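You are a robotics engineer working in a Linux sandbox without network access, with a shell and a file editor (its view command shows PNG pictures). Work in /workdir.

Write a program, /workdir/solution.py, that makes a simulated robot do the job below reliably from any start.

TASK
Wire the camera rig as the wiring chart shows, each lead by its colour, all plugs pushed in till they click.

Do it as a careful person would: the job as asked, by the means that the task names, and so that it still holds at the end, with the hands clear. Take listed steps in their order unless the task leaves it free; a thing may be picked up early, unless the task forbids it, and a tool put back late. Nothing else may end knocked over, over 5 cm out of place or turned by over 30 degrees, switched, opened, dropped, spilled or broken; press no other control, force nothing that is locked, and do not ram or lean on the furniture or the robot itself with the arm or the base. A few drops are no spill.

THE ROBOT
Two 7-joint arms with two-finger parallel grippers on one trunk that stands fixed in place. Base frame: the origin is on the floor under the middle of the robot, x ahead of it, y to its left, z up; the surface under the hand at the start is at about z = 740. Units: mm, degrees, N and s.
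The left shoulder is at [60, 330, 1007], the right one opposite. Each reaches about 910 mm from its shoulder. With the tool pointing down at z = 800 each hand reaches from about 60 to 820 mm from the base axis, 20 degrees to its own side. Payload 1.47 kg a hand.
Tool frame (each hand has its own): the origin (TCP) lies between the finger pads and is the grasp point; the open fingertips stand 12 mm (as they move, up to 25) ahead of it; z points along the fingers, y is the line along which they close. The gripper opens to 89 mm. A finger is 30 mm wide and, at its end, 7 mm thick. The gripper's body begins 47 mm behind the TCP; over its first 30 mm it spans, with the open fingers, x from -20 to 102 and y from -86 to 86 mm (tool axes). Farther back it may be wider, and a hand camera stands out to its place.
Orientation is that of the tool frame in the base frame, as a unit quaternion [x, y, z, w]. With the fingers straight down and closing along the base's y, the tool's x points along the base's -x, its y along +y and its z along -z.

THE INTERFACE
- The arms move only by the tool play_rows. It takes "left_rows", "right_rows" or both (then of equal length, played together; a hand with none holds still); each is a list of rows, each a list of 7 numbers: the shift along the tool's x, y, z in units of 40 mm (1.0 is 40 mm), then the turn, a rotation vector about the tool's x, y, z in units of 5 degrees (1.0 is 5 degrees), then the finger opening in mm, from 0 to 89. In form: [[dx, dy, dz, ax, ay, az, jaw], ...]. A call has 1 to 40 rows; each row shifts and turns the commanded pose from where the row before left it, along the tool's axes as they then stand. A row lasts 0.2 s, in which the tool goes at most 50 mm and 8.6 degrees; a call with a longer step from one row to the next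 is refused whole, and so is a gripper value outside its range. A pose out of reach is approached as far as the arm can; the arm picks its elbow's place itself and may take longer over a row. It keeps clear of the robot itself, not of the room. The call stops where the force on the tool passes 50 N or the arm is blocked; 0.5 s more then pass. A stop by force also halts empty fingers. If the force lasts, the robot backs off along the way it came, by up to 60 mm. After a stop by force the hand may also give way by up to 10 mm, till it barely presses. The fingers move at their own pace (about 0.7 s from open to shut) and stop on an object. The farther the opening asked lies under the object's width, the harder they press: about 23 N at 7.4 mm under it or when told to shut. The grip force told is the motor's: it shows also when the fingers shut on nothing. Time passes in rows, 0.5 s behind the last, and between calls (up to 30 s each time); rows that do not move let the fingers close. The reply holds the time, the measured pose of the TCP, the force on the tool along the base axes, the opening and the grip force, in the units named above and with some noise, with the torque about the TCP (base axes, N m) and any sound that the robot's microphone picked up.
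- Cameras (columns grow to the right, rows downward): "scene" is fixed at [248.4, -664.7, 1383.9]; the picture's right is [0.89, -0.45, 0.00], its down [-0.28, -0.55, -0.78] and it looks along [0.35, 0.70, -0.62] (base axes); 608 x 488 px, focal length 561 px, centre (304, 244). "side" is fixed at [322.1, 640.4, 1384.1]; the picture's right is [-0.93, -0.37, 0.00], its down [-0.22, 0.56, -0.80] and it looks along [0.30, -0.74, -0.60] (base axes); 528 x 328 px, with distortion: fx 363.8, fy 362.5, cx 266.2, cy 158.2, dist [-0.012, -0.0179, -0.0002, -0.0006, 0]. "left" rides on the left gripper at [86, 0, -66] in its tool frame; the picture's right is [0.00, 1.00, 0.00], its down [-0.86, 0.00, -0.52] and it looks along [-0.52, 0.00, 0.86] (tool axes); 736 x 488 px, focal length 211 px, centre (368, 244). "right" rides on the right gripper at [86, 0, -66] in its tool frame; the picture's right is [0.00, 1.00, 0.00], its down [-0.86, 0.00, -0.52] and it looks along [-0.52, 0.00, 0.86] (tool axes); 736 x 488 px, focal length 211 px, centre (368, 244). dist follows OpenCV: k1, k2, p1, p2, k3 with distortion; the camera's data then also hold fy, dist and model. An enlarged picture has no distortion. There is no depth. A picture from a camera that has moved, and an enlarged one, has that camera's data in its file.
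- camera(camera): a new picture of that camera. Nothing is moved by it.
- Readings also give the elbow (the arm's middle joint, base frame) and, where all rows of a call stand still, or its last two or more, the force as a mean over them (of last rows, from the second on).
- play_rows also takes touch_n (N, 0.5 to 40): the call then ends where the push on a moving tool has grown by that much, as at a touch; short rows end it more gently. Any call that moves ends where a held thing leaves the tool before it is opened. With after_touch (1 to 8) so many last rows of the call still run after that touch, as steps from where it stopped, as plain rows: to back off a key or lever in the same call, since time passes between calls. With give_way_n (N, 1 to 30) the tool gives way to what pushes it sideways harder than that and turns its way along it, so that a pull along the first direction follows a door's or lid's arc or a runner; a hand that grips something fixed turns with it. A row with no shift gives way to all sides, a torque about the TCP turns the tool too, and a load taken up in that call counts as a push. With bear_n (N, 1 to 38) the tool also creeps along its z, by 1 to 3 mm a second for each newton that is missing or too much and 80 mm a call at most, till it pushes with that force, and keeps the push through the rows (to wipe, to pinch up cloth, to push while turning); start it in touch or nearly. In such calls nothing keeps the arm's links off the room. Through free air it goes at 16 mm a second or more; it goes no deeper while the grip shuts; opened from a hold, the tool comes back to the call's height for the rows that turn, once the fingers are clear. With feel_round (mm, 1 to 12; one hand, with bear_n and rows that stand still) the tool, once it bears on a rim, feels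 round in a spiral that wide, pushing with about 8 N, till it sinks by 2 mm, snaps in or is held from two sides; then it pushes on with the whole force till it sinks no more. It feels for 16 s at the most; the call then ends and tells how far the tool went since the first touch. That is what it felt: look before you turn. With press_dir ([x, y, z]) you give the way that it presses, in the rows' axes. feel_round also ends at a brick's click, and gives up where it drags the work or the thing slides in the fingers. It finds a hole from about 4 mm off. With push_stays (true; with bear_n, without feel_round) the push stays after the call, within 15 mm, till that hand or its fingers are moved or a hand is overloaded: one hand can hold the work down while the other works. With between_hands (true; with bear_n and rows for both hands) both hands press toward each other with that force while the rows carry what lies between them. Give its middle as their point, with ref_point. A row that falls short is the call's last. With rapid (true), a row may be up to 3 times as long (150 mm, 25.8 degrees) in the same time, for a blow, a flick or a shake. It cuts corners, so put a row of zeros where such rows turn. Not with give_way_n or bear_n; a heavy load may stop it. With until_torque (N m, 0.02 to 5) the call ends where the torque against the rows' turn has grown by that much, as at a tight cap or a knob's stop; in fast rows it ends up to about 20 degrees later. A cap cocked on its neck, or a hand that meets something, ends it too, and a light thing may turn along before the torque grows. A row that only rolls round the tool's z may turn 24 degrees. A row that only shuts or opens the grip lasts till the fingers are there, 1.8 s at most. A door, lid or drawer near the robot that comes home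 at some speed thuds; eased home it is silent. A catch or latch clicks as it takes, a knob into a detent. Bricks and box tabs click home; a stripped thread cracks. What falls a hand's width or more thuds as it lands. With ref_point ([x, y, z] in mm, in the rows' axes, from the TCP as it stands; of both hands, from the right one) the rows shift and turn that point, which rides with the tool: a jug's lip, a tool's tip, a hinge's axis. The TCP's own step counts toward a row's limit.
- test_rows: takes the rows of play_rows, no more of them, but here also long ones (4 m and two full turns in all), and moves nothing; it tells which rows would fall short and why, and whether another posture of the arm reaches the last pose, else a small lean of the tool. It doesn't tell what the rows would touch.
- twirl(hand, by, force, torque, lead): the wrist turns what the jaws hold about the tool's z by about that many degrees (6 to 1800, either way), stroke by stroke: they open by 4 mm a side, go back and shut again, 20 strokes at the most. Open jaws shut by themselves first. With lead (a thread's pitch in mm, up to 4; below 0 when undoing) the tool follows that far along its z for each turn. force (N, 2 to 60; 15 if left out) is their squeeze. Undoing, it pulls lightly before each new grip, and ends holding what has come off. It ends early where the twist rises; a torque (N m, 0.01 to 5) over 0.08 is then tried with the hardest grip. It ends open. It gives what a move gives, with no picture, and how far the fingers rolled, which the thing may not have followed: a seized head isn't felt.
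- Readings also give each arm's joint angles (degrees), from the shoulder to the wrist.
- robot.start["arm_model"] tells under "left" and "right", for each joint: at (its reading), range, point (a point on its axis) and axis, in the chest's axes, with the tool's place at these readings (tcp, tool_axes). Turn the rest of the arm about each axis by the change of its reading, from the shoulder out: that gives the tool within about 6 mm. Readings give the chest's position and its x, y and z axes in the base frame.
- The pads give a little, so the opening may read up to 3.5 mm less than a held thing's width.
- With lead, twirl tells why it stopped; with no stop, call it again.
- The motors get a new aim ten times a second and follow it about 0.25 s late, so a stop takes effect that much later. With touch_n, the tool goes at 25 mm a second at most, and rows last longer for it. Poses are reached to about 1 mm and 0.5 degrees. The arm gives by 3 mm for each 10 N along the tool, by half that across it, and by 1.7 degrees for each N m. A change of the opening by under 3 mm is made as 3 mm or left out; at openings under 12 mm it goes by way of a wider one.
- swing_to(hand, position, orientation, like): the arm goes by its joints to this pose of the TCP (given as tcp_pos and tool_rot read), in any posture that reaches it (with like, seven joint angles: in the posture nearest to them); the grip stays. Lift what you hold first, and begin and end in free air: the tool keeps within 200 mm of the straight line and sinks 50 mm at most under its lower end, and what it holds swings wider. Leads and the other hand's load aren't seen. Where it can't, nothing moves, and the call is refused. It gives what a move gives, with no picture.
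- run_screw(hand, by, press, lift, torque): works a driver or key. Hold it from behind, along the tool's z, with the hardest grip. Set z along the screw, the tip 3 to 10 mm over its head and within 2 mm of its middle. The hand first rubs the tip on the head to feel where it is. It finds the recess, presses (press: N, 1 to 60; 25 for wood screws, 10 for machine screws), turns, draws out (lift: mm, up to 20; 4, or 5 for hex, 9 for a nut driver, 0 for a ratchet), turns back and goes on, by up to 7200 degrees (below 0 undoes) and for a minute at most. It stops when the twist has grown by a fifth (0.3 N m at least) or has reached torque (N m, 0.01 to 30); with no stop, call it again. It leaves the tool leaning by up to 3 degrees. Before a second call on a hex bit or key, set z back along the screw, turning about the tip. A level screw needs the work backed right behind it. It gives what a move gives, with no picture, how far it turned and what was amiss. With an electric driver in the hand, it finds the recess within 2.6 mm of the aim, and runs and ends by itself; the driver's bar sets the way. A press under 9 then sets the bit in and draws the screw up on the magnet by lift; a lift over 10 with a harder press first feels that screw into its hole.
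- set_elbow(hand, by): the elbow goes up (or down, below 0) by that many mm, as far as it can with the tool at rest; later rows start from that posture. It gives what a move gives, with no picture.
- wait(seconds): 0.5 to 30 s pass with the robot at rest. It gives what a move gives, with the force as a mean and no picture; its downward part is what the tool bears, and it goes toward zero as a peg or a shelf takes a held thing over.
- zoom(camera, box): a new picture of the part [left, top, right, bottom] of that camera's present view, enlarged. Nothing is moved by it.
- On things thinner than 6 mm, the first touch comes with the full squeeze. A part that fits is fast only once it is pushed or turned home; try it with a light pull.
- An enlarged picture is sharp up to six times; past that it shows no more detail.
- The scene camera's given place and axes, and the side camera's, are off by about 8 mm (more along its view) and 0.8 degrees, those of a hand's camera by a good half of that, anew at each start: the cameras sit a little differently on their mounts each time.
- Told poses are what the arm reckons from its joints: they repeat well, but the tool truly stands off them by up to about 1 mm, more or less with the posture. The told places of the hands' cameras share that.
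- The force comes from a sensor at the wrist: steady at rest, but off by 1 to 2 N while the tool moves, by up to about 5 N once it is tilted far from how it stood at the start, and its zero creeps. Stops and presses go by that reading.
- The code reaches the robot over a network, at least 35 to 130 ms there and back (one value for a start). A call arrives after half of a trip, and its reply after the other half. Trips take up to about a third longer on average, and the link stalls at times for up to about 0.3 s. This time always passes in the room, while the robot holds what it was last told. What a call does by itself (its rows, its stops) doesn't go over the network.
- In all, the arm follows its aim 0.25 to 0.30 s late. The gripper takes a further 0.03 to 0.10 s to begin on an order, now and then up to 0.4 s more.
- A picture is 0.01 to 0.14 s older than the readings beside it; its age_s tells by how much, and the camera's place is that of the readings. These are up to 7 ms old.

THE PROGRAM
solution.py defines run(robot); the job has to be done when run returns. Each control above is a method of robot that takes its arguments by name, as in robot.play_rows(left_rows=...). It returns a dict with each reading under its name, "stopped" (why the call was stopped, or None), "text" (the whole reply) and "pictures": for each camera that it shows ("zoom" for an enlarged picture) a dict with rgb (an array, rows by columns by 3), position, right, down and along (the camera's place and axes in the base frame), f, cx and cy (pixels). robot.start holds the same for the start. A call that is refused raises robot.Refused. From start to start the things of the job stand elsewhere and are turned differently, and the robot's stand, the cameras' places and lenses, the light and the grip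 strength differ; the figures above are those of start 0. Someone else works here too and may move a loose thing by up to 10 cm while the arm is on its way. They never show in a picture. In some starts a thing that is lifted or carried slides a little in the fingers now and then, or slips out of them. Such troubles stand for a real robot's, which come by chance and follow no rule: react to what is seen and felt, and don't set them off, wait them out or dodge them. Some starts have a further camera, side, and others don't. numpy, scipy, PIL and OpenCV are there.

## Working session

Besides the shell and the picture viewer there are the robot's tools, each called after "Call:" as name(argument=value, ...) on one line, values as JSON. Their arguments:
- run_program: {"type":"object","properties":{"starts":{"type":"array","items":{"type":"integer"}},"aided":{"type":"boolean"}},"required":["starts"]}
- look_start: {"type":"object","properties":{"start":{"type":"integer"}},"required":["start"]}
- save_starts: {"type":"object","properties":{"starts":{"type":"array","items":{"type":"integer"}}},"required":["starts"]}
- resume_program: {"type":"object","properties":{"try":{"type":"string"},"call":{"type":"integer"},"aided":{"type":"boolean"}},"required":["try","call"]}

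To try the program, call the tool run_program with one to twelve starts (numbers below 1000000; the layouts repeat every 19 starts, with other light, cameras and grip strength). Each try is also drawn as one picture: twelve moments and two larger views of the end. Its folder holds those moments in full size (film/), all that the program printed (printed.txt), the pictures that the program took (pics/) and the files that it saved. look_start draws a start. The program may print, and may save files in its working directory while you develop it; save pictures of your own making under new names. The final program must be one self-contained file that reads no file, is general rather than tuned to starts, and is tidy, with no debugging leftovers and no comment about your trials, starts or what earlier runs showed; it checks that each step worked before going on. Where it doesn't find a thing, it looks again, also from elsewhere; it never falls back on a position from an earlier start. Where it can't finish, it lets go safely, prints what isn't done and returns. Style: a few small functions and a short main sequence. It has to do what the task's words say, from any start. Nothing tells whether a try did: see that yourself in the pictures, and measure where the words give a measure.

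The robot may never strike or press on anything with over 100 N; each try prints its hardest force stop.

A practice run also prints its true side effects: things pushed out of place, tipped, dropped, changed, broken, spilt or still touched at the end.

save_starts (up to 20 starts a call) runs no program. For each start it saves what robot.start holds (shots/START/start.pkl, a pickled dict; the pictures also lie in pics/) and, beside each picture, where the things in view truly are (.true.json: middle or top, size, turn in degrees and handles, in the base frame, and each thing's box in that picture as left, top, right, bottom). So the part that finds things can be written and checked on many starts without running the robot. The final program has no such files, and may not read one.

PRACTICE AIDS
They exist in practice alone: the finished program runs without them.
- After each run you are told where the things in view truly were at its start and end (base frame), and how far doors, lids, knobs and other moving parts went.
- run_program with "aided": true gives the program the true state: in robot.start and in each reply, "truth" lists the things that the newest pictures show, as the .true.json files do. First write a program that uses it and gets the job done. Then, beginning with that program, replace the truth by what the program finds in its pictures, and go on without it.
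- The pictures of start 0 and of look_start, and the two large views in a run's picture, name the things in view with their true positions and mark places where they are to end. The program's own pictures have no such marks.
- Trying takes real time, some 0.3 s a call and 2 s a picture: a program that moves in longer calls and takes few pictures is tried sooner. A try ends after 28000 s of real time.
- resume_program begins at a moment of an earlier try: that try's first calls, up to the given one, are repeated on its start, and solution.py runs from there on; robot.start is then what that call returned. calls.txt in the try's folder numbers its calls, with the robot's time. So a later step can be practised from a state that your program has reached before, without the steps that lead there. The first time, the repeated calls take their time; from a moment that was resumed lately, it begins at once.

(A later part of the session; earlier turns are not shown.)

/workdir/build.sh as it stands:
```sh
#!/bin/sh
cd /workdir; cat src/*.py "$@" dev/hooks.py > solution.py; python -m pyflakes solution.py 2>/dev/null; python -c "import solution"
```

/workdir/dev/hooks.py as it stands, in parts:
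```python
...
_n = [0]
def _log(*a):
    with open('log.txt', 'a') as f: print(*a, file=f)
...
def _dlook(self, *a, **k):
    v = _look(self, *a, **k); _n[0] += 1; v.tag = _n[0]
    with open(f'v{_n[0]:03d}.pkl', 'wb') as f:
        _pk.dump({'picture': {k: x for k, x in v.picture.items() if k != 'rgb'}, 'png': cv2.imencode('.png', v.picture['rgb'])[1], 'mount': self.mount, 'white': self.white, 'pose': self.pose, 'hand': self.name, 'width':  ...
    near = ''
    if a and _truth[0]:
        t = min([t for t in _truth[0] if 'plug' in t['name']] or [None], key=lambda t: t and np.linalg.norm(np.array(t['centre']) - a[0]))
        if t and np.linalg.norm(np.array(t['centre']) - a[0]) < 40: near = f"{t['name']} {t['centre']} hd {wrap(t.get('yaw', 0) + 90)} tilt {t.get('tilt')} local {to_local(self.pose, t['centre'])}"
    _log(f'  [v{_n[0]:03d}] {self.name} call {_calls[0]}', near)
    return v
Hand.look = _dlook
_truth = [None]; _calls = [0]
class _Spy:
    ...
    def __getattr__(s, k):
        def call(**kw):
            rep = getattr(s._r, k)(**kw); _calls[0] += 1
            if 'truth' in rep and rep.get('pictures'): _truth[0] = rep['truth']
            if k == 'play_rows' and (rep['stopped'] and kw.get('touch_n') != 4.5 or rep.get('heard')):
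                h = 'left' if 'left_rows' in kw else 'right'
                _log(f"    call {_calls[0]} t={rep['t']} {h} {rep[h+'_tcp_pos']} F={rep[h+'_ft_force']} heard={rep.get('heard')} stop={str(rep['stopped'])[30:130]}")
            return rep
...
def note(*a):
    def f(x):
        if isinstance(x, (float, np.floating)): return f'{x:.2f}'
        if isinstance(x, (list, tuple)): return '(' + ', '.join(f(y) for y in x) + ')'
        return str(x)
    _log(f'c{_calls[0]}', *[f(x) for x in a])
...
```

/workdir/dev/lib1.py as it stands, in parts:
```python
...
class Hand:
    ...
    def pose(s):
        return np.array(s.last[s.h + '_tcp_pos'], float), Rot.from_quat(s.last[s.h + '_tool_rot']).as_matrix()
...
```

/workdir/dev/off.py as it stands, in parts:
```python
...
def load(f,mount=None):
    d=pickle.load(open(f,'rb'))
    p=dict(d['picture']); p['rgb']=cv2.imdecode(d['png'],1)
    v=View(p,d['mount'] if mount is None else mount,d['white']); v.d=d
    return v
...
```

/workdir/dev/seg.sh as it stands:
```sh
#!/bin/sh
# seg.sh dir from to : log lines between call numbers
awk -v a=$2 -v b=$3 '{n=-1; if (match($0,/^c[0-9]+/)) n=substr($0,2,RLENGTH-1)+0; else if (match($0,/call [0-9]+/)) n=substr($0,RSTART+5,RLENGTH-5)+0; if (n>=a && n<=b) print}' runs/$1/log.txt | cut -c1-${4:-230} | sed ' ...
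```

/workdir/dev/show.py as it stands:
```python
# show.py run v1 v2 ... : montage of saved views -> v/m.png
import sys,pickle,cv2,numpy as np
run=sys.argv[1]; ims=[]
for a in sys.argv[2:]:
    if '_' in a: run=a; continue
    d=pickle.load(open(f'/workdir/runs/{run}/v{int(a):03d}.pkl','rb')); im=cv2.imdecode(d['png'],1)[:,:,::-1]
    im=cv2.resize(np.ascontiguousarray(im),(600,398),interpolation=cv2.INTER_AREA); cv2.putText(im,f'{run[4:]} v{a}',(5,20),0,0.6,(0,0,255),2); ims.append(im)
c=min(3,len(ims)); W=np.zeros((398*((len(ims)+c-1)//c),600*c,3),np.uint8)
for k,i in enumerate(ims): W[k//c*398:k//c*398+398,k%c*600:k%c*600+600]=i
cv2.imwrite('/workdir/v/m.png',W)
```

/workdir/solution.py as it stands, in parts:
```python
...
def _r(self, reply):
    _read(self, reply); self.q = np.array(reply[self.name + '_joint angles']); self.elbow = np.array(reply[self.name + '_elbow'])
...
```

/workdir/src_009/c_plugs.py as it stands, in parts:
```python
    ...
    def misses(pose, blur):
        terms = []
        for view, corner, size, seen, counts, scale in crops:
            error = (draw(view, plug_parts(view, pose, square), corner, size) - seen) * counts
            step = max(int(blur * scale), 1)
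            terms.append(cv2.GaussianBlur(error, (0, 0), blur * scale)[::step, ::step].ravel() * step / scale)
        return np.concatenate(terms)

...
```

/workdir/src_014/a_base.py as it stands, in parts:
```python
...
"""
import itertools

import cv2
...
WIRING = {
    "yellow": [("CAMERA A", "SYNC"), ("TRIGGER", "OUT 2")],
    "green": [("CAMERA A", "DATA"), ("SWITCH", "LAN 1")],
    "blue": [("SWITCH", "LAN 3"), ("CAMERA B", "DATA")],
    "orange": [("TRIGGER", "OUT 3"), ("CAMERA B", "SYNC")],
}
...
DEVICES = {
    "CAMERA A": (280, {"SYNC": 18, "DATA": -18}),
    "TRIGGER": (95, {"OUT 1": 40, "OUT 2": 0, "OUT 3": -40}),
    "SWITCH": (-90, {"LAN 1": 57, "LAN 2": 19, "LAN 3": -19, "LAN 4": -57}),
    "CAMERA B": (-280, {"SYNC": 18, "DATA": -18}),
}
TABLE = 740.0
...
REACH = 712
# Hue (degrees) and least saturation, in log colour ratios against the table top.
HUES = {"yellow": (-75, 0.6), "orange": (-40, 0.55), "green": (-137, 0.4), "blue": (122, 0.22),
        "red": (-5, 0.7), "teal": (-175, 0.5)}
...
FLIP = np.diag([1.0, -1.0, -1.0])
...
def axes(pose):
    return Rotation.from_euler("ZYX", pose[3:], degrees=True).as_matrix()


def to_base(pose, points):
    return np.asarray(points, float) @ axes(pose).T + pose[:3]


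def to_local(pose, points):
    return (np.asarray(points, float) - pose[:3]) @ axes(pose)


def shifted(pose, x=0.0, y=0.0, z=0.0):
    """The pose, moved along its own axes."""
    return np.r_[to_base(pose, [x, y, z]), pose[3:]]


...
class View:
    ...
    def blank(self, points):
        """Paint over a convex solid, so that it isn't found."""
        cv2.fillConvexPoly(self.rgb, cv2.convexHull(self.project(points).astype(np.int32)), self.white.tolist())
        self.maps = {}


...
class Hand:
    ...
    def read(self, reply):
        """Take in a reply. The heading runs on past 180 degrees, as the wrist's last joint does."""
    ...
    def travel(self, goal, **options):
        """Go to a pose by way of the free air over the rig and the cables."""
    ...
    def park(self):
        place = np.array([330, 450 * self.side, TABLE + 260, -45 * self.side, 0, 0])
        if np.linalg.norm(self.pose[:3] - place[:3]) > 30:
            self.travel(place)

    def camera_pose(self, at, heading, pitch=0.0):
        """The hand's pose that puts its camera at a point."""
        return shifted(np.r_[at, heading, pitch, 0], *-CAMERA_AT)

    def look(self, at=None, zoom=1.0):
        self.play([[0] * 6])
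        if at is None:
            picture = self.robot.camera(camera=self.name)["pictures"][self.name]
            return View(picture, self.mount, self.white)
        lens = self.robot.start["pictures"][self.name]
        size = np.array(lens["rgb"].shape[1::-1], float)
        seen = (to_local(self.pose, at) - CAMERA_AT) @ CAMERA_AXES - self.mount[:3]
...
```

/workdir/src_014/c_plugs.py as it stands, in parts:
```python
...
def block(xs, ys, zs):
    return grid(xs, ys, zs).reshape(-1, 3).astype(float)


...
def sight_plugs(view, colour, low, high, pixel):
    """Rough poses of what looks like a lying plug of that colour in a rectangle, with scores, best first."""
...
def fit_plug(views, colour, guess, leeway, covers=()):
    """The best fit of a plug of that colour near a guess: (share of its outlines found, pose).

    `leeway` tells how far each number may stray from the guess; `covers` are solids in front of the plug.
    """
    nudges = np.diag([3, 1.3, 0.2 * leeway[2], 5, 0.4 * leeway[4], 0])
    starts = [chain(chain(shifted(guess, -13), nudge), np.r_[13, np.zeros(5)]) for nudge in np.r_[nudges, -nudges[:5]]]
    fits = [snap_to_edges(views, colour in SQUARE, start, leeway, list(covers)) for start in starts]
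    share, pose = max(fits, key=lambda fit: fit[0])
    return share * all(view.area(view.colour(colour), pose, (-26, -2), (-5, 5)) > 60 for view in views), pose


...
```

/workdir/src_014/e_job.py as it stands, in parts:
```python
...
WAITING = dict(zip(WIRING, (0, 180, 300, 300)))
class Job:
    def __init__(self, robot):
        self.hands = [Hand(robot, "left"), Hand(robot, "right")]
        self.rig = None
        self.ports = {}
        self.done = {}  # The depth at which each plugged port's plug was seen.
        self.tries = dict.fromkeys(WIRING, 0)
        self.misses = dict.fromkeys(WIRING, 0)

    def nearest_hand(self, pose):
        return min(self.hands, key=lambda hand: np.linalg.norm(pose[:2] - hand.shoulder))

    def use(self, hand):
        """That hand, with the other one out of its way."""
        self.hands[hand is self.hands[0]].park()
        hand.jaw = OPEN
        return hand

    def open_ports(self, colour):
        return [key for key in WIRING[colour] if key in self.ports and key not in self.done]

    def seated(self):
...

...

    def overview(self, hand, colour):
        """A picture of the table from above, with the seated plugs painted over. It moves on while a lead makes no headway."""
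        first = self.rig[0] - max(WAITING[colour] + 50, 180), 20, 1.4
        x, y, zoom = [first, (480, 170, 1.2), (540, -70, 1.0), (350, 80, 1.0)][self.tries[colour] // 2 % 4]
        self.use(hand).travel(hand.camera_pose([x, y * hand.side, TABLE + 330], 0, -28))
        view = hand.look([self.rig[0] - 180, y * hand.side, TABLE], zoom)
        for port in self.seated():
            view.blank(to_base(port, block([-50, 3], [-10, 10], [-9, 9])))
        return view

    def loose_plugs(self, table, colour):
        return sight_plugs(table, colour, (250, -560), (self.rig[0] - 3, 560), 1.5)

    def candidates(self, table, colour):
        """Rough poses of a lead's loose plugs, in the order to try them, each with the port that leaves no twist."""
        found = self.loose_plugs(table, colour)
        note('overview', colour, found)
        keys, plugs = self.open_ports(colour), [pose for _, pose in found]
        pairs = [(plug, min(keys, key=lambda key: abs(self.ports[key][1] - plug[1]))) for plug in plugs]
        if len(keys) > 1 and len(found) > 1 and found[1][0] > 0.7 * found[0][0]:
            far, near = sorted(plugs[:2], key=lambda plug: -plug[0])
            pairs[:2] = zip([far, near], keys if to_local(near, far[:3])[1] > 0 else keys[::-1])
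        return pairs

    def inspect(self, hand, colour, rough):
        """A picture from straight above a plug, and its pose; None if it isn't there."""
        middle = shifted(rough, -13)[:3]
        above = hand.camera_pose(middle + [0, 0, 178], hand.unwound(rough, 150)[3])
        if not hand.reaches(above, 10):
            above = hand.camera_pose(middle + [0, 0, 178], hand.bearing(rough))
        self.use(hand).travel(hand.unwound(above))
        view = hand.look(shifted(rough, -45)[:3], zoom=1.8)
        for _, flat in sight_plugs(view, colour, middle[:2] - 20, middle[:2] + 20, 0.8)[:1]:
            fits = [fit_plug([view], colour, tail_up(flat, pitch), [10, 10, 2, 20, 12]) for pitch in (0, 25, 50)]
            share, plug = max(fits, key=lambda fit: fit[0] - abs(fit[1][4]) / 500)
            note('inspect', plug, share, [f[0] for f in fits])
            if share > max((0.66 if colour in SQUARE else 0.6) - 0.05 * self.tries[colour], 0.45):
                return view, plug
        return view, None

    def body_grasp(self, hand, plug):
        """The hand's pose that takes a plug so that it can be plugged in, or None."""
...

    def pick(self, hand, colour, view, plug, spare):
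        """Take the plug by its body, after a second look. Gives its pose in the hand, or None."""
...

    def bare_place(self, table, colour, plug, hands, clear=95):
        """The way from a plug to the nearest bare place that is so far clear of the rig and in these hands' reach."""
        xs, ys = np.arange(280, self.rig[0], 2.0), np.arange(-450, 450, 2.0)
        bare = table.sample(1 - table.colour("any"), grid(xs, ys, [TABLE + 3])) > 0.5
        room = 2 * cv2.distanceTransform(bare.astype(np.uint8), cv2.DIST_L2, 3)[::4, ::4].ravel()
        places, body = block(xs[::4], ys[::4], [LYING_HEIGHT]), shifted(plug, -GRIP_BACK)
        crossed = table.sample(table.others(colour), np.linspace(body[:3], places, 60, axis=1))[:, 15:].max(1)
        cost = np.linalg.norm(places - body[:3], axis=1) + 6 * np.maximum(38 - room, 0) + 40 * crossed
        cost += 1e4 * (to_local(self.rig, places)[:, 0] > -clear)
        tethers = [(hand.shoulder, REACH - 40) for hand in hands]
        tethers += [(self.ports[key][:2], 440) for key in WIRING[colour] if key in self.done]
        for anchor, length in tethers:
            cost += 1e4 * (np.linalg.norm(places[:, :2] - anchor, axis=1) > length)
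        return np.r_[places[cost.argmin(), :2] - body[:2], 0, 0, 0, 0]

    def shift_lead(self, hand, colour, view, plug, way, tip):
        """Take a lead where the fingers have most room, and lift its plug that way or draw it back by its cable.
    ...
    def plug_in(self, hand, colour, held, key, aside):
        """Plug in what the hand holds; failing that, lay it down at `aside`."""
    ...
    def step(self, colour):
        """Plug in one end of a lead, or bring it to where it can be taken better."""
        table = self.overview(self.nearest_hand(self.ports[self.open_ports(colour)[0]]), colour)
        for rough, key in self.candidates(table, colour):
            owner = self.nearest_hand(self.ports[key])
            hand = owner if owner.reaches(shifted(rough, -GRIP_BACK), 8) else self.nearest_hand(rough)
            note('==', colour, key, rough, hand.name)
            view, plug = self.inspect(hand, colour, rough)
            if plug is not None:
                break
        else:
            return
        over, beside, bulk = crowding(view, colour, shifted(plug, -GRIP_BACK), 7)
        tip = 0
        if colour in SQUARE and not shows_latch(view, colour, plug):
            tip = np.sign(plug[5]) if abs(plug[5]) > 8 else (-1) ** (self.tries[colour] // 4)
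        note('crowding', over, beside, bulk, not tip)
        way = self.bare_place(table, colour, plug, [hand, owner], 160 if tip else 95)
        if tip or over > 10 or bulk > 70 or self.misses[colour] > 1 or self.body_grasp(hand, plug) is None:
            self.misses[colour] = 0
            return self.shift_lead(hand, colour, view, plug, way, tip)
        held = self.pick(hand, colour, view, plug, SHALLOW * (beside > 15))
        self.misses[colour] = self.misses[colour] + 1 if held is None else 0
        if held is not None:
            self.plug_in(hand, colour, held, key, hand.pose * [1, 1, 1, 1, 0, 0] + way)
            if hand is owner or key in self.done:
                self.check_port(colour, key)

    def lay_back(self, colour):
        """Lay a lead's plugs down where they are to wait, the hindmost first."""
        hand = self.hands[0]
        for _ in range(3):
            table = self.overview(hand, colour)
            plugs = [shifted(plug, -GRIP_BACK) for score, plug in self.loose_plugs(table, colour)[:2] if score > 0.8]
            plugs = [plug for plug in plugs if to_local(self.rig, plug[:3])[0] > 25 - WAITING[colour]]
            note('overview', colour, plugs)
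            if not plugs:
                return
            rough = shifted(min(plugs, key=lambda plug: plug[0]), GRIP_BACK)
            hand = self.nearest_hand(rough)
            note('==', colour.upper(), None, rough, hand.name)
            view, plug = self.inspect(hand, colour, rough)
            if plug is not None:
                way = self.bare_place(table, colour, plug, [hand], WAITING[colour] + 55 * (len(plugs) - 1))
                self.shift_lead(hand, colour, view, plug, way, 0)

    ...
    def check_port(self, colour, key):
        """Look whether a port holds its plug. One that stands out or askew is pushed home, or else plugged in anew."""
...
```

```bash
cd /workdir && python - <<'EOF'
import re
def sub(f,a,b,n=1):
    s=open(f).read(); assert s.count(a)==n,(f,a,s.count(a)); open(f,'w').write(s.replace(a,b))
A,C,E='src/a_base.py','src/c_plugs.py','src/e_job.py'
sub(A,'import itertools\n','import contextlib\nimport itertools\n')
sub(A,'"blue": (122, 0.22)','"blue": (119, 0.22)')
sub(A,'''            self.travel(place)

''','''            self.travel(place)
            self.straighten()

    def straighten(self):
        """Bring the elbow, which wanders as the hand moves, back over the line from the shoulder to the hand."""
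        bearing = self.bearing(self.pose)
        like = [-self.side * bearing, 0, 0, 110, 0, 80, self.side * (self.pose[3] - bearing)]
        turn = Rotation.from_matrix(axes(self.pose) @ FLIP).as_quat()
        with contextlib.suppress(self.robot.Refused):
            self.read(self.robot.swing_to(hand=self.name, position=self.pose[:3].tolist(),
                                          orientation=turn.tolist(), like=[float(v) for v in like]))

''')
sub(C,'pose, (-26, -2), (-5, 5)) > 60 for view','pose, (-38, -2), (-8, 8)) > 110 for view')
sub(E,'''        self.misses = dict.fromkeys(WIRING, 0)
''','''        self.missed = np.zeros(2)  # Where a plug lay that the fingers didn't get.
''')
s=open(E).read()
i=s.index('    def overview('); j=s.index('    def inspect(')
s=s[:i]+'''    def overview(self, hand, colour):
        """A picture of the table, with the seated plugs painted over, and the lead's loose plugs in it.

        The hand looks from elsewhere where no plug shows well, and while the lead makes no headway.
        """
        spots = [(self.rig[0] - max(WAITING[colour] + 50, 180), 20, 1.4), (480, 170, 1.2), (540, -70, 1.0), (350, 80, 1.0)]
        for x, y, zoom in np.roll(spots, -(self.tries[colour] // 2), 0):
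            self.use(hand).travel(hand.camera_pose([x, y * hand.side, TABLE + 330], 0, -28))
            hand.straighten()
            view = hand.look([self.rig[0] - 180, y * hand.side, TABLE], zoom)
            for port in self.seated():
                view.blank(to_base(port, block([-50, 3], [-10, 10], [-9, 9])))
            found = sight_plugs(view, colour, (250, -560), (self.rig[0] - 3, 560), 1.5)
            note('overview', colour, found)
            if found and found[0][0] > 0.8:
                break
        return view, found

    def candidates(self, colour, found):
        """Rough poses of a lead's loose plugs, in the order to try them, each with the port that leaves no twist."""
        keys, plugs = self.open_ports(colour), [pose for _, pose in found]
        pairs = [(plug, min(keys, key=lambda key: abs(self.ports[key][1] - plug[1]))) for plug in plugs]
        if len(keys) > 1 and len(found) > 1 and found[1][0] > 0.6 * found[0][0]:
            far, near = sorted(plugs[:2], key=lambda plug: -plug[0])
            pairs[:2] = zip([far, near], keys if to_local(near, far[:3])[1] > 0 else keys[::-1])
        return pairs

'''+s[j:]
open(E,'w').write(s)
sub(E,'- 0.05 * self.tries[colour], 0.45):','- 0.04 * self.tries[colour], 0.5):')
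sub(E,'''        table = self.overview(self.nearest_hand(self.ports[self.open_ports(colour)[0]]), colour)
        for rough, key in self.candidates(table, colour):''','''        table, found = self.overview(self.nearest_hand(self.ports[self.open_ports(colour)[0]]), colour)
        for rough, key in self.candidates(colour, found):''')
sub(E,'''        way = self.bare_place(table, colour, plug, [hand, owner], 160 if tip else 95)
        if tip or over > 10 or bulk > 70 or self.misses[colour] > 1 or self.body_grasp(hand, plug) is None:
            self.misses[colour] = 0
            return self.shift_lead(hand, colour, view, plug, way, tip)
        held = self.pick(hand, colour, view, plug, SHALLOW * (beside > 15))
        self.misses[colour] = self.misses[colour] + 1 if held is None else 0
        if held is not None:
            self.plug_in(hand, colour, held, key, hand.pose * [1, 1, 1, 1, 0, 0] + way)
            if hand is owner or key in self.done:
                self.check_port(colour, key)
''','''        way = self.bare_place(table, colour, plug, [hand, owner], 160 if tip else 95, stretch=bool(tip))
        missed, self.missed = np.linalg.norm(plug[:2] - self.missed) < 15, np.zeros(2)
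        if tip or missed or over > 10 or bulk > 70 or self.body_grasp(hand, plug) is None:
            return self.shift_lead(hand, colour, view, plug, way, tip)
        held = self.pick(hand, colour, view, plug, SHALLOW * (beside > 15))
        if held is None:
            self.missed = plug[:2]
            return
        self.plug_in(hand, colour, held, key, hand.pose * [1, 1, 1, 1, 0, 0] + way)
        if hand is owner or key in self.done:
            self.check_port(colour, key)
''')
sub(E,'''            table = self.overview(hand, colour)
            plugs = [shifted(plug, -GRIP_BACK) for score, plug in self.loose_plugs(table, colour)[:2] if score > 0.8]
''','''            table, found = self.overview(hand, colour)
            plugs = [shifted(plug, -GRIP_BACK) for score, plug in found[:2] if score > 0.8]
''')
sub(E,'''            note('overview', colour, plugs)
''','')
sub(E,'''    def bare_place(self, table, colour, plug, hands, clear=95):
        """The way from a plug to the nearest bare place that is so far clear of the rig and in these hands' reach."""
''','''    def bare_place(self, table, colour, plug, hands, clear, stretch=False):
        """The way from a plug to the nearest bare place that is so far clear of the rig and in these hands' reach.

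        With `stretch` the lead is to lie straight behind its other plug, if that is in; this lets it untwist.
        """
''')
sub(E,'''        cost = np.linalg.norm(places - body[:3], axis=1) + 6 * np.maximum(38 - room, 0) + 40 * crossed
        cost += 1e4 * (to_local(self.rig, places)[:, 0] > -clear)
        tethers = [(hand.shoulder, REACH - 40) for hand in hands]
        tethers += [(self.ports[key][:2], 440) for key in WIRING[colour] if key in self.done]
        for anchor, length in tethers:
''','''        twins = [self.ports[key] for key in WIRING[colour] if key in self.done]
        wanted = shifted(twins[0], -420) if stretch and twins else body
        cost = np.linalg.norm(places - wanted[:3], axis=1) + 6 * np.maximum(38 - room, 0) + 40 * crossed
        cost += 1e4 * (to_local(self.rig, places)[:, 0] > -clear)
        for anchor, length in [(hand.shoulder, REACH - 40) for hand in hands] + [(twin[:2], 440) for twin in twins]:
''')
# hooks: joint angles in the log
sub('dev/hooks.py',"""_log(f'  [v{_n[0]:03d}] {self.name} call {_calls[0]}', near)""","""_log(f'  [v{_n[0]:03d}] {self.name} call {_calls[0]}', near, 'q', _q.get(self.name))""")
sub('dev/hooks.py',"_truth = [None]; _calls = [0]","_truth = [None]; _calls = [0]; _q = {}")
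sub('dev/hooks.py',"""            rep = getattr(s._r, k)(**kw); _calls[0] += 1
""","""            try: rep = getattr(s._r, k)(**kw)
            except s._r.Refused as e:
                _calls[0] += 1; _log(f'    call {_calls[0]} REFUSED', k, str(e)[:200]); raise
            _calls[0] += 1
            for h in ('left', 'right'):
                if h + '_joint angles' in rep: _q[h] = [int(v) for v in rep[h + '_joint angles'][:3]]
            if k == 'swing_to' and rep['stopped']: _log(f'    call {_calls[0]} SWINGSTOP', rep['stopped'])
""")
EOF
cat > dev/mk_resume.py <<'EOF'
# mk_resume.py run call 'code' : solution.py that restores the job's state at that call and runs code
import sys,re,pickle,glob,numpy as np
exec(open('/workdir/dev/off.py').read())
run,call,code=sys.argv[1],int(sys.argv[2]),sys.argv[3]
d='/workdir/runs/'+run; ports={}; done={}; mounts={}
for l in open(d+'/log.txt'):
    m=re.match(r'  \[v(\d+)\] (\w+) call (\d+)',l)
    if m: f=f'{d}/v{m[1]}.pkl'
    m=re.match(r'c(\d+) check \((.*?), (.*?)\) (\S+)',l)
    if m:
        v=pickle.load(open(f,'rb')); key=(m[2],m[3]); mounts[v['hand']]=(v['mount'].tolist(),v['white'].tolist())
        ports[key]=shifted(np.r_[v['args'][0][0],round(v['pose'][3],1),0,0],20).tolist()
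    m=re.match(r'c(\d+) DONE \((.*?), (.*?)\)',l)
    if m and int(m[1])<=call: done[(m[2],m[3])]=0.0
src=''.join(open(f).read() for f in sorted(glob.glob('/workdir/src/*.py')))
src+=f'''
def run(robot):
    job = Job(robot)
    job.ports = {{k: np.array(v) for k, v in {ports!r}.items()}}
    job.done = {done!r}
    for h in job.hands: h.mount, h.white = (np.array(v) for v in {mounts!r}[h.name])
    job.rig = np.mean([shifted(p, 0, -(DEVICES[n][0] + DEVICES[n][1][l])) for (n, l), p in job.ports.items()], 0)
    {code}
    for h in job.hands: h.park()
'''
open('/workdir/solution.py','w').write(src+open('/workdir/dev/hooks.py').read())
print(len(ports),done)
EOF
python dev/mk_resume.py 014_start60 476 "job.wire('blue')"
```

```text
8 {('CAMERA A', 'SYNC'): 0.0, ('TRIGGER', 'OUT 2'): 0.0, ('SWITCH', 'LAN 1'): 0.0, ('CAMERA A', 'DATA'): 0.0, ('CAMERA B', 'DATA'): 0.0}
```

Call:
resume_program(try="014_start60", call=476, aided=true)

```text
start 60: the program crashed; ended at 869 s after 0 calls; force stops 0; side effects: none; picture: runs/017_start60/film.png
truly, at the start (base frame, mm): yellow lead middle [643.0, 282.0, 743.0]; yellow plug middle [622.0, 129.0, 746.0], turned 167.0 degrees; yellow plug middle [665.0, 119.0, 746.0], turned 167.0 degrees; green lead middle [634.0, -195.0, 743.0]; green plug middle [595.0, -48.0, 746.0], turned 23.0 degrees; green plug middle [637.0, -31.0, 746.0], turned 22.0 degrees; orange lead middle [550.0, 289.0, 743.0]; orange plug middle [512.0, 132.0, 746.0], turned 174.0 degrees; orange plug middle [556.0, 127.0, 746.0], turned 174.0 degrees; blue lead middle [602.0, -116.0, 743.0]; blue plug middle [530.0, 29.0, 746.0], turned 18.0 degrees; blue plug middle [572.0, 43.0, 746.0], turned 21.0 degrees
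truly, at the end (base frame, mm): yellow lead middle [537.0, 227.0, 761.0]; yellow plug middle [688.0, 140.0, 790.0], turned -90.0 degrees; yellow plug middle [688.0, 343.0, 790.0], turned -90.0 degrees; green lead middle [545.0, 162.0, 766.0]; green plug middle [687.0, 307.0, 790.0], turned -90.0 degrees; green plug middle [687.0, 12.0, 790.0], turned -89.0 degrees; orange lead middle [412.0, 286.0, 743.0]; orange plug middle [346.0, 133.0, 747.0], turned 163.0 degrees; orange plug middle [405.0, 126.0, 747.0], turned 176.0 degrees; blue lead middle [596.0, -78.0, 769.0]; blue plug middle [391.0, -46.0, 746.0], turned -69.0 degrees; blue plug middle [688.0, -253.0, 790.0], turned -90.0 degrees
Traceback (most recent call last):
  File "solution.py", line 1028, in run
    return _run(_Spy(robot))
  File "solution.py", line 970, in run
    job = Job(robot)
  File "solution.py", line 701, in __init__
    self.hands = [Hand(robot, "left"), Hand(robot, "right")]
                  ~~~~^^^^^^^^^^^^^^^
  File "solution.py", line 148, in __init__
    self.white = np.median(robot.start["pictures"][name]["rgb"][100:280, 220:520], (0, 1))
                           ~~~~~~~~~~~~~~~~~~~~~~~^^^^^^
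KeyError: 'left'
```

```bash
cd /workdir && python - <<'EOF'
s=open('dev/mk_resume.py').read()
s=s.replace("    job = Job(robot)\n","    robot.start['pictures'] = {{n: robot.camera(camera=n)['pictures'][n] for n in ('left', 'right')}}\n    job = Job(robot)\n")
open('dev/mk_resume.py','w').write(s)
EOF
python dev/mk_resume.py 014_start60 476 "job.wire('blue')"
```

```text
8 {('CAMERA A', 'SYNC'): 0.0, ('TRIGGER', 'OUT 2'): 0.0, ('SWITCH', 'LAN 1'): 0.0, ('CAMERA A', 'DATA'): 0.0, ('CAMERA B', 'DATA'): 0.0}
```

Call:
resume_program(try="014_start60", call=476, aided=true)

```text
start 60: the program ran to its end; ended at 1207 s after 160 calls; force stops 0; side effects: none; picture: runs/018_start60/film.png
truly, at the start (base frame, mm): yellow lead middle [643.0, 282.0, 743.0]; yellow plug middle [622.0, 129.0, 746.0], turned 167.0 degrees; yellow plug middle [665.0, 119.0, 746.0], turned 167.0 degrees; green lead middle [634.0, -195.0, 743.0]; green plug middle [595.0, -48.0, 746.0], turned 23.0 degrees; green plug middle [637.0, -31.0, 746.0], turned 22.0 degrees; orange lead middle [550.0, 289.0, 743.0]; orange plug middle [512.0, 132.0, 746.0], turned 174.0 degrees; orange plug middle [556.0, 127.0, 746.0], turned 174.0 degrees; blue lead middle [602.0, -116.0, 743.0]; blue plug middle [530.0, 29.0, 746.0], turned 18.0 degrees; blue plug middle [572.0, 43.0, 746.0], turned 21.0 degrees
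truly, at the end (base frame, mm): yellow lead middle [537.0, 227.0, 760.0]; yellow plug middle [688.0, 140.0, 790.0], turned -90.0 degrees; yellow plug middle [688.0, 343.0, 790.0], turned -90.0 degrees; green lead middle [597.0, 73.0, 763.0]; green plug middle [686.0, 305.0, 790.0], turned -83.0 degrees; green plug middle [682.0, 1.0, 746.0], turned -33.0 degrees; orange lead middle [413.0, 286.0, 743.0]; orange plug middle [346.0, 133.0, 747.0], turned 164.0 degrees; orange plug middle [405.0, 126.0, 747.0], turned 175.0 degrees; blue lead middle [509.0, -181.0, 755.0]; blue plug middle [306.0, -264.0, 749.0], turned 72.0 degrees; blue plug middle [687.0, -252.0, 790.0], turned -93.0 degrees
```

```bash
cd /workdir && grep -v "^  \[v" runs/018_start60/log.txt | sed -E 's/pull free \(\(.*\)\) ([0-9])/pull \1/' | cut -c1-200 | sed 's/  */ /g' | head -70; python dev/show.py 018_start60 1 3 4 5 7 9
```

```text
c6 overview blue ((1.12, [ 377.8 -48.8 746.3 -160. 0. 0. ]), (0.69, [698.2 5.2 746.3 -20. 0. 0. ]), (0.66, [ 677.8 -297.2 746.3 -70. 0. 0. ]))
c6 == blue (SWITCH, LAN 3) [ 377.8 -48.8 746.3 -160. 0. 0. ] right
c10 inspect [ 379. -48.3 745.9 -159.5 1.2 0.8] 0.76 (0.76, 0.73, 0.45)
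c10 crowding 0.00 0.00 0.00 False
c10 pull 4 [423.8 -42.6 770.2 200.5 0. -24. ] 0.00 [-127.4 -179.8 0.6 0. 0. 64. ] 1
c16 touch -1.37 [-0.6 0.8 0.6]
c18 grip -2.32 [-0.6 0.7 0.1] 8.20
 call 27 t=928.6 right [304.1, -20.0, 970.8] F=[-0.3, 1.0, -1.1] heard=thud stop=
c30 overview blue ((1.05, [273.7 -27.8 746.3 110. 0. 0. ]), (0.64, [ 316. -101.2 746.3 -50. 0. 0. ]))
c30 == blue (SWITCH, LAN 3) [273.7 -27.8 746.3 110. 0. 0. ] right
c34 inspect [275.7 -32.5 746.4 113. 1.5 1.2] 0.72 (0.72, 0.66, 0.43)
c34 crowding 0.00 0.00 0.00 False
c34 pull 4 [283.7 -76.9 770.2 113. 0. -24. ] 0.00 [ 24. -188.5 0.6 -0. 0. 64. ] 1
c39 touch -2.22 [0. 0.5 0. ]
c41 grip -3.43 [-0.5 0.7 -0.9] 8.20
c53 overview blue ((0.74, [ 308.5 -250.8 746.3 130. 0. 0. ]), (0.66, [ 356.7 -296. 746.3 -40. 0. 0. ]), (0.63, [ 670. -270.7 746.3 -50. 0. 0. ]), (0.61, [588. -77. 74
c57 overview blue ((0.76, [ 304.5 -226.9 746.3 120. 0. 0. ]), (0.66, [ 358.2 -297.5 746.3 -40. 0. 0. ]), (0.61, [ 300.8 -252.5 746.3 140. 0. 0. ]))
c61 overview blue ((1.11, [ 304. -243.3 746.3 130. 0. 0. ]), (0.65, [ 356.7 -296. 746.3 -40. 0. 0. ]))
c61 == blue (SWITCH, LAN 3) [ 304. -243.3 746.3 130. 0. 0. ] right
c65 inspect [ 305.8 -242.3 747.3 129.7 3.2 -18.7] 0.64 (0.64, 0.46, 0.45)
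c65 crowding 0.00 38.74 0.00 False
c69 overview blue ((0.69, [ 310. -252.3 746.3 130. 0. 0. ]), (0.67, [ 356.7 -296. 746.3 -40. 0. 0. ]), (0.65, [ 670. -270.7 746.3 -50. 0. 0. ]))
c73 overview blue ((0.77, [ 309.7 -228.8 746.3 110. 0. 0. ]), (0.67, [ 358.2 -297.5 746.3 -40. 0. 0. ]))
c77 overview blue ((1.10, [ 304. -243.3 746.3 130. 0. 0. ]), (0.64, [ 358.2 -296. 746.3 -40. 0. 0. ]))
c77 == blue (SWITCH, LAN 3) [ 304. -243.3 746.3 130. 0. 0. ] right
c81 inspect [ 305.7 -242.4 747.8 130. 0.2 19.4] 0.65 (0.65, 0.62, 0.46)
c81 crowding 0.00 32.64 0.00 False
c81 pull 5 [ 335.7 -293.6 770.2 143. 0. -24. ] 0.00 [-16.7 83.2 0.6 0. 0. 64. ] 1.00
c86 touch -1.67 [-0.3 0.5 0. ]
c88 grip -2.79 [-0.4 0.8 -0.6] 3.70
c100 overview blue ((0.96, [ 264.8 -186.5 746.3 140. 0. 0. ]), (0.82, [ 270. -169.9 746.3 120. 0. 0. ]), (0.70, [ 289.3 -228.8 746.3 -160. 0. 0. ]))
c100 == blue (SWITCH, LAN 3) [ 264.8 -186.5 746.3 140. 0. 0. ] right
c104 inspect [ 273. -181.8 747.8 132.6 5.7 31.6] 0.75 (0.75, 0.74, 0.48)
c104 crowding 0.00 123.87 22.73 False
c104 pull 5 [ 305.2 -231.6 770.2 144.9 0. -24. ] 0.00 [ 14.5 -41.4 0.6 -0. 0. 64. ] 1.00
c109 touch -1.92 [-0.1 0.5 0.1]
c111 grip -3.19 [-0.4 1. 0.2] 3.70
 call 114 t=1108.5 right [320.2, -272.4, 771.6] F=[0.7, 1.1, -0.5] heard=pop stop=
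c123 overview blue ((0.90, [ 292.3 -241.7 746.3 160. 0. 0. ]), (0.86, [ 301. -223.8 746.3 130. 0. 0. ]), (0.65, [ 368.2 -270.8 746.3 -20. 0. 0. ]), (0.64, [ 330.5 -220.9
c123 == blue (SWITCH, LAN 3) [ 292.3 -241.7 746.3 160. 0. 0. ] right
c127 inspect [ 300.8 -234.8 746.6 150.6 9.6 -4.1] 0.58 (0.55, 0.58, 0.56)
c127 crowding 0.00 0.00 0.00 False
c131 overview blue ((1.09, [ 299.4 -236.5 746.3 150. 0. 0. ]), (0.66, [ 368.2 -267.8 746.3 -20. 0. 0. ]), (0.61, [576. -61.9 746.3 120. 0. 0. ]))
c131 == blue (SWITCH, LAN 3) [ 299.4 -236.5 746.3 150. 0. 0. ] right
c135 inspect [ 301. -233.8 746.5 153.6 6.1 -24.9] 0.54 (0.54, 0.51, 0.52)
c135 crowding 0.00 16.12 0.00 False
c139 overview blue ((1.09, [ 299.4 -236.5 746.3 150. 0. 0. ]), (0.65, [ 369.7 -269.3 746.3 -20. 0. 0. ]), (0.62, [576. -61.9 746.3 120. 0. 0. ]))
c139 == blue (SWITCH, LAN 3) [ 299.4 -236.5 746.3 150. 0. 0. ] right
c143 inspect [ 301.8 -233.7 746.8 151.8 13.4 12.4] 0.55 (0.44, 0.55, 0.51)
c143 crowding 0.00 0.00 0.00 False
c143 pull 4 [ 336.8 -259.1 770.2 151.8 0. -24. ] 0.00 [-29.9 -24.3 0.6 -0. 0. 64. ] 1.00
c148 touch -1.69 [-0.9 1. -0.1]
c150 grip -3.14 [-0.6 0.3 0.6] 8.20
```

View /workdir/v/m.png

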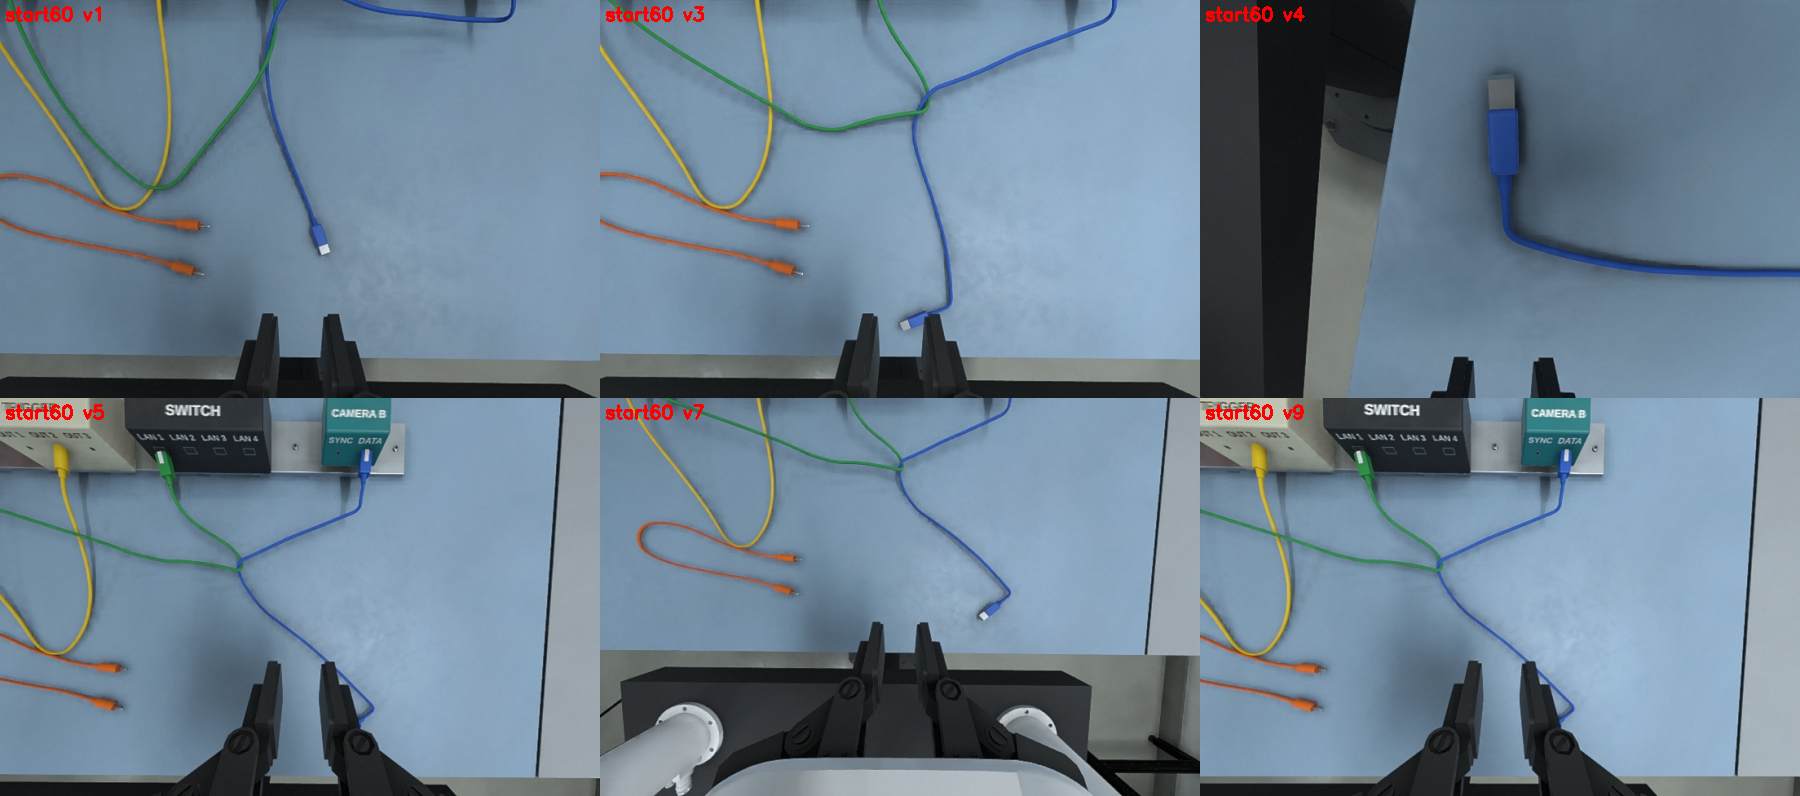

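```bash
cd /workdir && python - <<'EOF'
def sub(f,a,b,n=1):
    s=open(f).read(); assert s.count(a)==n,(f,a,s.count(a)); open(f,'w').write(s.replace(a,b))
E='src/e_job.py'
sub(E,', stretch=bool(tip))',')')
sub(E,'''clear, stretch=False):
        """The way from a plug to the nearest bare place that is so far clear of the rig and in these hands' reach.

        With `stretch` the lead is to lie straight behind its other plug, if that is in; this lets it untwist.
        """
''','''clear):
        """The way from a plug to the nearest bare place that is so far clear of the rig and in these hands' reach."""
''')
sub(E,'''        twins = [self.ports[key] for key in WIRING[colour] if key in self.done]
        wanted = shifted(twins[0], -420) if stretch and twins else body
        cost = np.linalg.norm(places - wanted[:3], axis=1) + 6 * np.maximum(38 - room, 0) + 40 * crossed
        cost += 1e4 * (to_local(self.rig, places)[:, 0] > -clear)
        for anchor, length in [(hand.shoulder, REACH - 40) for hand in hands] + [(twin[:2], 440) for twin in twins]:
''','''        cost = np.linalg.norm(places - body[:3], axis=1) + 6 * np.maximum(38 - room, 0) + 40 * crossed
        cost += 1e4 * (to_local(self.rig, places)[:, 0] > -clear)
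        tethers = [(hand.shoulder, REACH - 40) for hand in hands]
        tethers += [(self.ports[key][:2], 440) for key in WIRING[colour] if key in self.done]
        for anchor, length in tethers:
''')
EOF
python dev/mk_resume.py 014_start60 259 "hand = job.hands[1]
    for n in range(3):
        table, found = job.overview(hand, 'green')
        view, plug = job.inspect(hand, 'green', found[0][1]); note('TEST', n, plug, plug is not None and shows_latch(view, 'green', plug))
        if plug is not None: job.shift_lead(hand, 'green', view, plug, job.bare_place(table, 'green', plug, [hand], 160), 1)
    job.wire('green')"; sh dev/seg.sh 014_start60 255 263 120
```

```text
8 {('CAMERA A', 'SYNC'): 0.0, ('TRIGGER', 'OUT 2'): 0.0}
 [v041] left call 259 yellow plug [688.0, 140.0, 790.0] hd 0.0 tilt 90 local [ 80.2 -0.3 -92.1]
c259 check (TRIGGER, OUT 2) [ 0.2 0.2 0. 0.2 -0. -0. ]
 [v042] left call 262 
c262 overview green ((1.38, [464.2 18.7 746.3 110. 0. 0. ]), (1.13, [516.7 -68.3 746.3 110. 0. 0. ]))
c262 == green (SWITCH, LAN 1) [516.7 -68.3 746.3 110. 0. 0. ] left
```

Call:
resume_program(try="014_start60", call=259, aided=true)

```text
start 60: the program ran to its end; ended at 738 s after 146 calls; force stops 0; side effects: none; picture: runs/019_start60/film.png
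truly, at the start (base frame, mm): yellow lead middle [643.0, 282.0, 743.0]; yellow plug middle [622.0, 129.0, 746.0], turned 167.0 degrees; yellow plug middle [665.0, 119.0, 746.0], turned 167.0 degrees; green lead middle [634.0, -195.0, 743.0]; green plug middle [595.0, -48.0, 746.0], turned 23.0 degrees; green plug middle [637.0, -31.0, 746.0], turned 22.0 degrees; orange lead middle [550.0, 289.0, 743.0]; orange plug middle [512.0, 132.0, 746.0], turned 174.0 degrees; orange plug middle [556.0, 127.0, 746.0], turned 174.0 degrees; blue lead middle [602.0, -116.0, 743.0]; blue plug middle [530.0, 29.0, 746.0], turned 18.0 degrees; blue plug middle [572.0, 43.0, 746.0], turned 21.0 degrees
truly, at the end (base frame, mm): yellow lead middle [537.0, 227.0, 761.0]; yellow plug middle [688.0, 140.0, 790.0], turned -90.0 degrees; yellow plug middle [688.0, 343.0, 790.0], turned -90.0 degrees; green lead middle [545.0, 152.0, 763.0]; green plug middle [687.0, 307.0, 790.0], turned -90.0 degrees; green plug middle [688.0, 12.0, 790.0], turned -90.0 degrees; orange lead middle [413.0, 283.0, 743.0]; orange plug middle [345.0, 134.0, 746.0], turned 163.0 degrees; orange plug middle [401.0, 122.0, 746.0], turned 174.0 degrees; blue lead middle [489.0, 10.0, 745.0]; blue plug middle [327.0, 52.0, 746.0], turned 51.0 degrees; blue plug middle [373.0, 114.0, 748.0], turned 74.0 degrees
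```

```bash
cd /workdir && cat runs/019_start60/log.txt | grep -v "overview\|call.*stop= the force" | sed -E 's/pull free \(\(.*\)\) ([0-9])/pull \1/' | cut -c1-170 | sed 's/  */ /g' | head -50
```

```text
 [v001] right call 8 q [33, -10, 12]
 [v002] right call 12 green plug [469.0, 8.0, 746.0] hd 108.0 tilt 90 local [ 85.9 -0.9 -112.5] q [39, 15, -9]
c12 inspect [466.5 20.9 746.7 107.7 1.7 -0.1] 0.92 (0.92, 0.90, 0.61)
c12 TEST 0 [466.5 20.9 746.7 107.7 1.7 -0.1] True
c12 pull 4 [470.5 -24. 770.2 107.7 0. -24. ] 0.00 [75.3 11.9 0.6 0. 0. 64. ] 1
c19 touch -1.97 [-0.4 0.7 0.3]
c21 grip -2.80 [-0.4 0.6 1. ] 8.20
 call 23 SHORT right [545.7 -12. 815. 107.7 0. 40. ] [-8.2 -1. -0.4 0.2 0.2 -5.5] [-0.2 0.2 0.2]
c23 carry failed False 8.20 8.20 [-0.2 0.2 0.2]
 call 26 SHORT right [549.2 -9.2 789.3 108. 0.2 34.5] [ -8.2 -3.3 -11.9 0. 0. 0. ] [ 0. 0.5 -0.2]
 call 27 SHORT right [562.5 -5.4 810.4 108. 0.2 34.5] [-21.7 -7.1 -30.9 0. 0. 0. ] [-0.2 0.3 0.2]
 call 28 SHORT right [562.3 -5.4 812.5 108. 0.2 34.5] [-21.7 -7.3 -32. 0. 0. 0. ] [-0.2 0.2 0.2]
 call 29 SHORT right [540.6 -12.7 865. 108. 0.2 34.5] [ -1.8 -1.7 -38.4 0.1 -0.3 -0.2] [-0.4 0.4 -0.1]
 [v003] right call 33 green plug [514.0, 11.0, 748.0] hd 105.0 tilt 81 local [ -27.2 30.2 -239.4] q [33, -10, 12]
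 [v004] right call 37 green plug [514.0, 11.0, 748.0] hd 105.0 tilt 81 local [ 82. -0.2 -109.9] q [34, 19, -5]
c37 inspect [512. 23.9 746.1 104.8 10.6 -0.2] 0.93 (0.93, 0.92, 0.70)
c37 TEST 1 [512. 23.9 746.1 104.8 10.6 -0.2] True
c37 pull 4 [516.2 -19.7 770.2 104.8 0. -24. ] 0.00 [-24.6 -10.5 0.6 0. 0. 64. ] 1
c42 touch -1.47 [-0.5 0.7 -0.2]
c44 grip -3.35 [-0.6 0.7 -0.3] 8.20
 call 50 SHORT right [529. -19.6 818.9 105.1 0.1 39.7] [-7.1 -2.8 -8.1 0.1 0. 0.3] [ 0.1 -0.1 0.4]
 call 51 SHORT right [546.7 -15.6 841.5 105.2 0.1 40. ] [-24.9 -6.2 -29.6 0. 0.1 -0.1] [-0.1 0.2 0.4]
 call 52 SHORT right [521.8 -21.8 865. 105.3 0.2 39.9] [ -1.9 -1.1 -26.8 0. 0. 0. ] [0. 0.2 0.3]
 [v005] right call 56 q [37, -10, 8]
 [v006] right call 60 green plug [468.0, -4.0, 746.0] hd 107.0 tilt 90 local [ 83.8 -0.2 -112.2] q [38, 13, -8]
c60 inspect [465.7 9.2 746.6 107.1 1.5 -0.4] 0.91 (0.91, 0.90, 0.64)
c60 TEST 2 [465.7 9.2 746.6 107.1 1.5 -0.4] True
c60 pull 4 [469.1 -35.8 770.2 107.1 0. -24. ] 0.00 [68.6 31.5 0.6 0. 0. 64. ] 1
c66 touch -1.90 [-0.4 0.9 -0.2]
c68 grip -3.45 [-0.3 0.7 -0.2] 8.20
 call 70 SHORT right [537.8 -4.2 815. 107.1 0. 40. ] [-6.8 -3.1 0.7 0.1 0.1 -4.5] [-0.1 0.1 -0.1]
c70 carry failed False 8.20 8.20 [-0.1 0.1 -0.1]
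 call 73 SHORT right [542.6 -3.9 787.9 107.2 0.1 35.4] [-8. -2.3 -9. 0.1 -0.3 -0.2] [0. 0.2 0.2]
 call 74 SHORT right [556.7 0.5 811.6 107.2 -0.3 35.2] [-21.3 -7.6 -30.4 0. 0.1 -0.1] [-0.1 0.1 0.2]
 call 75 SHORT right [557.4 -0.4 813.9 107.3 -0.2 35.1] [-22.3 -6.5 -30.7 -0. 0. 0. ] [0. 0.3 0.3]
 call 76 SHORT right [535.1 -6.9 865. 107.3 -0.2 35.1] [ -1.1 -0.9 -45.4 -0. -0.1 -0.1] [-0.1 0.1 0.1]
 [v007] left call 82 green plug [510.0, 19.0, 746.0] hd 101.0 tilt 90 local [ -30.2 -1.3 -237.8] q [36, -9, 9]
c82 == green (SWITCH, LAN 1) [537.7 -44.3 746.3 110. 0. 0. ] left
 [v008] left call 86 green plug [541.0, -56.0, 746.0] hd 110.0 tilt 90 local [ 87.8 1.8 -111.8] q [40, 46, 6]
c86 inspect [535. -44.3 746.3 110.7 0.9 -0.2] 0.94 (0.94, 0.92, 0.52)
c86 crowding 0.00 0.00 0.00 True
 [v009] left call 90 green plug [541.0, -56.0, 746.0] hd 110.0 tilt 90 local [ 6.3 -2.2 -107.2] q [38, 35, 1]
c90 pick [535.1 -44.3 747.2 110.7 0.1 0.5] 0.69 [-0.1 0.2] 0.00
c95 touch 0.30 [0.6 0.1 0.1]
c97 grip 0.30 [ 0.9 0. -0.6] 15.00
c97 held [ 18.7 0. -19. -0. 0.1 0. ]
 [v010] left call 101 green plug [661.0, 12.0, 817.0] hd 0.0 tilt 91 local [ 7.5 0.3 -18.5] q [17, 49, 17]
c101 in hand [ 17.2 -0. -19.6 0. -0.4 0.3] 0.95
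c104 in? 0 0 [-5.2 -0.1 -0.6 0. -0. 0.3] [-0.1 -0.5 -1.6]
c105 push 20 True [-17.5 0. 19.2] [-0.4 0.4 -2. ]
```

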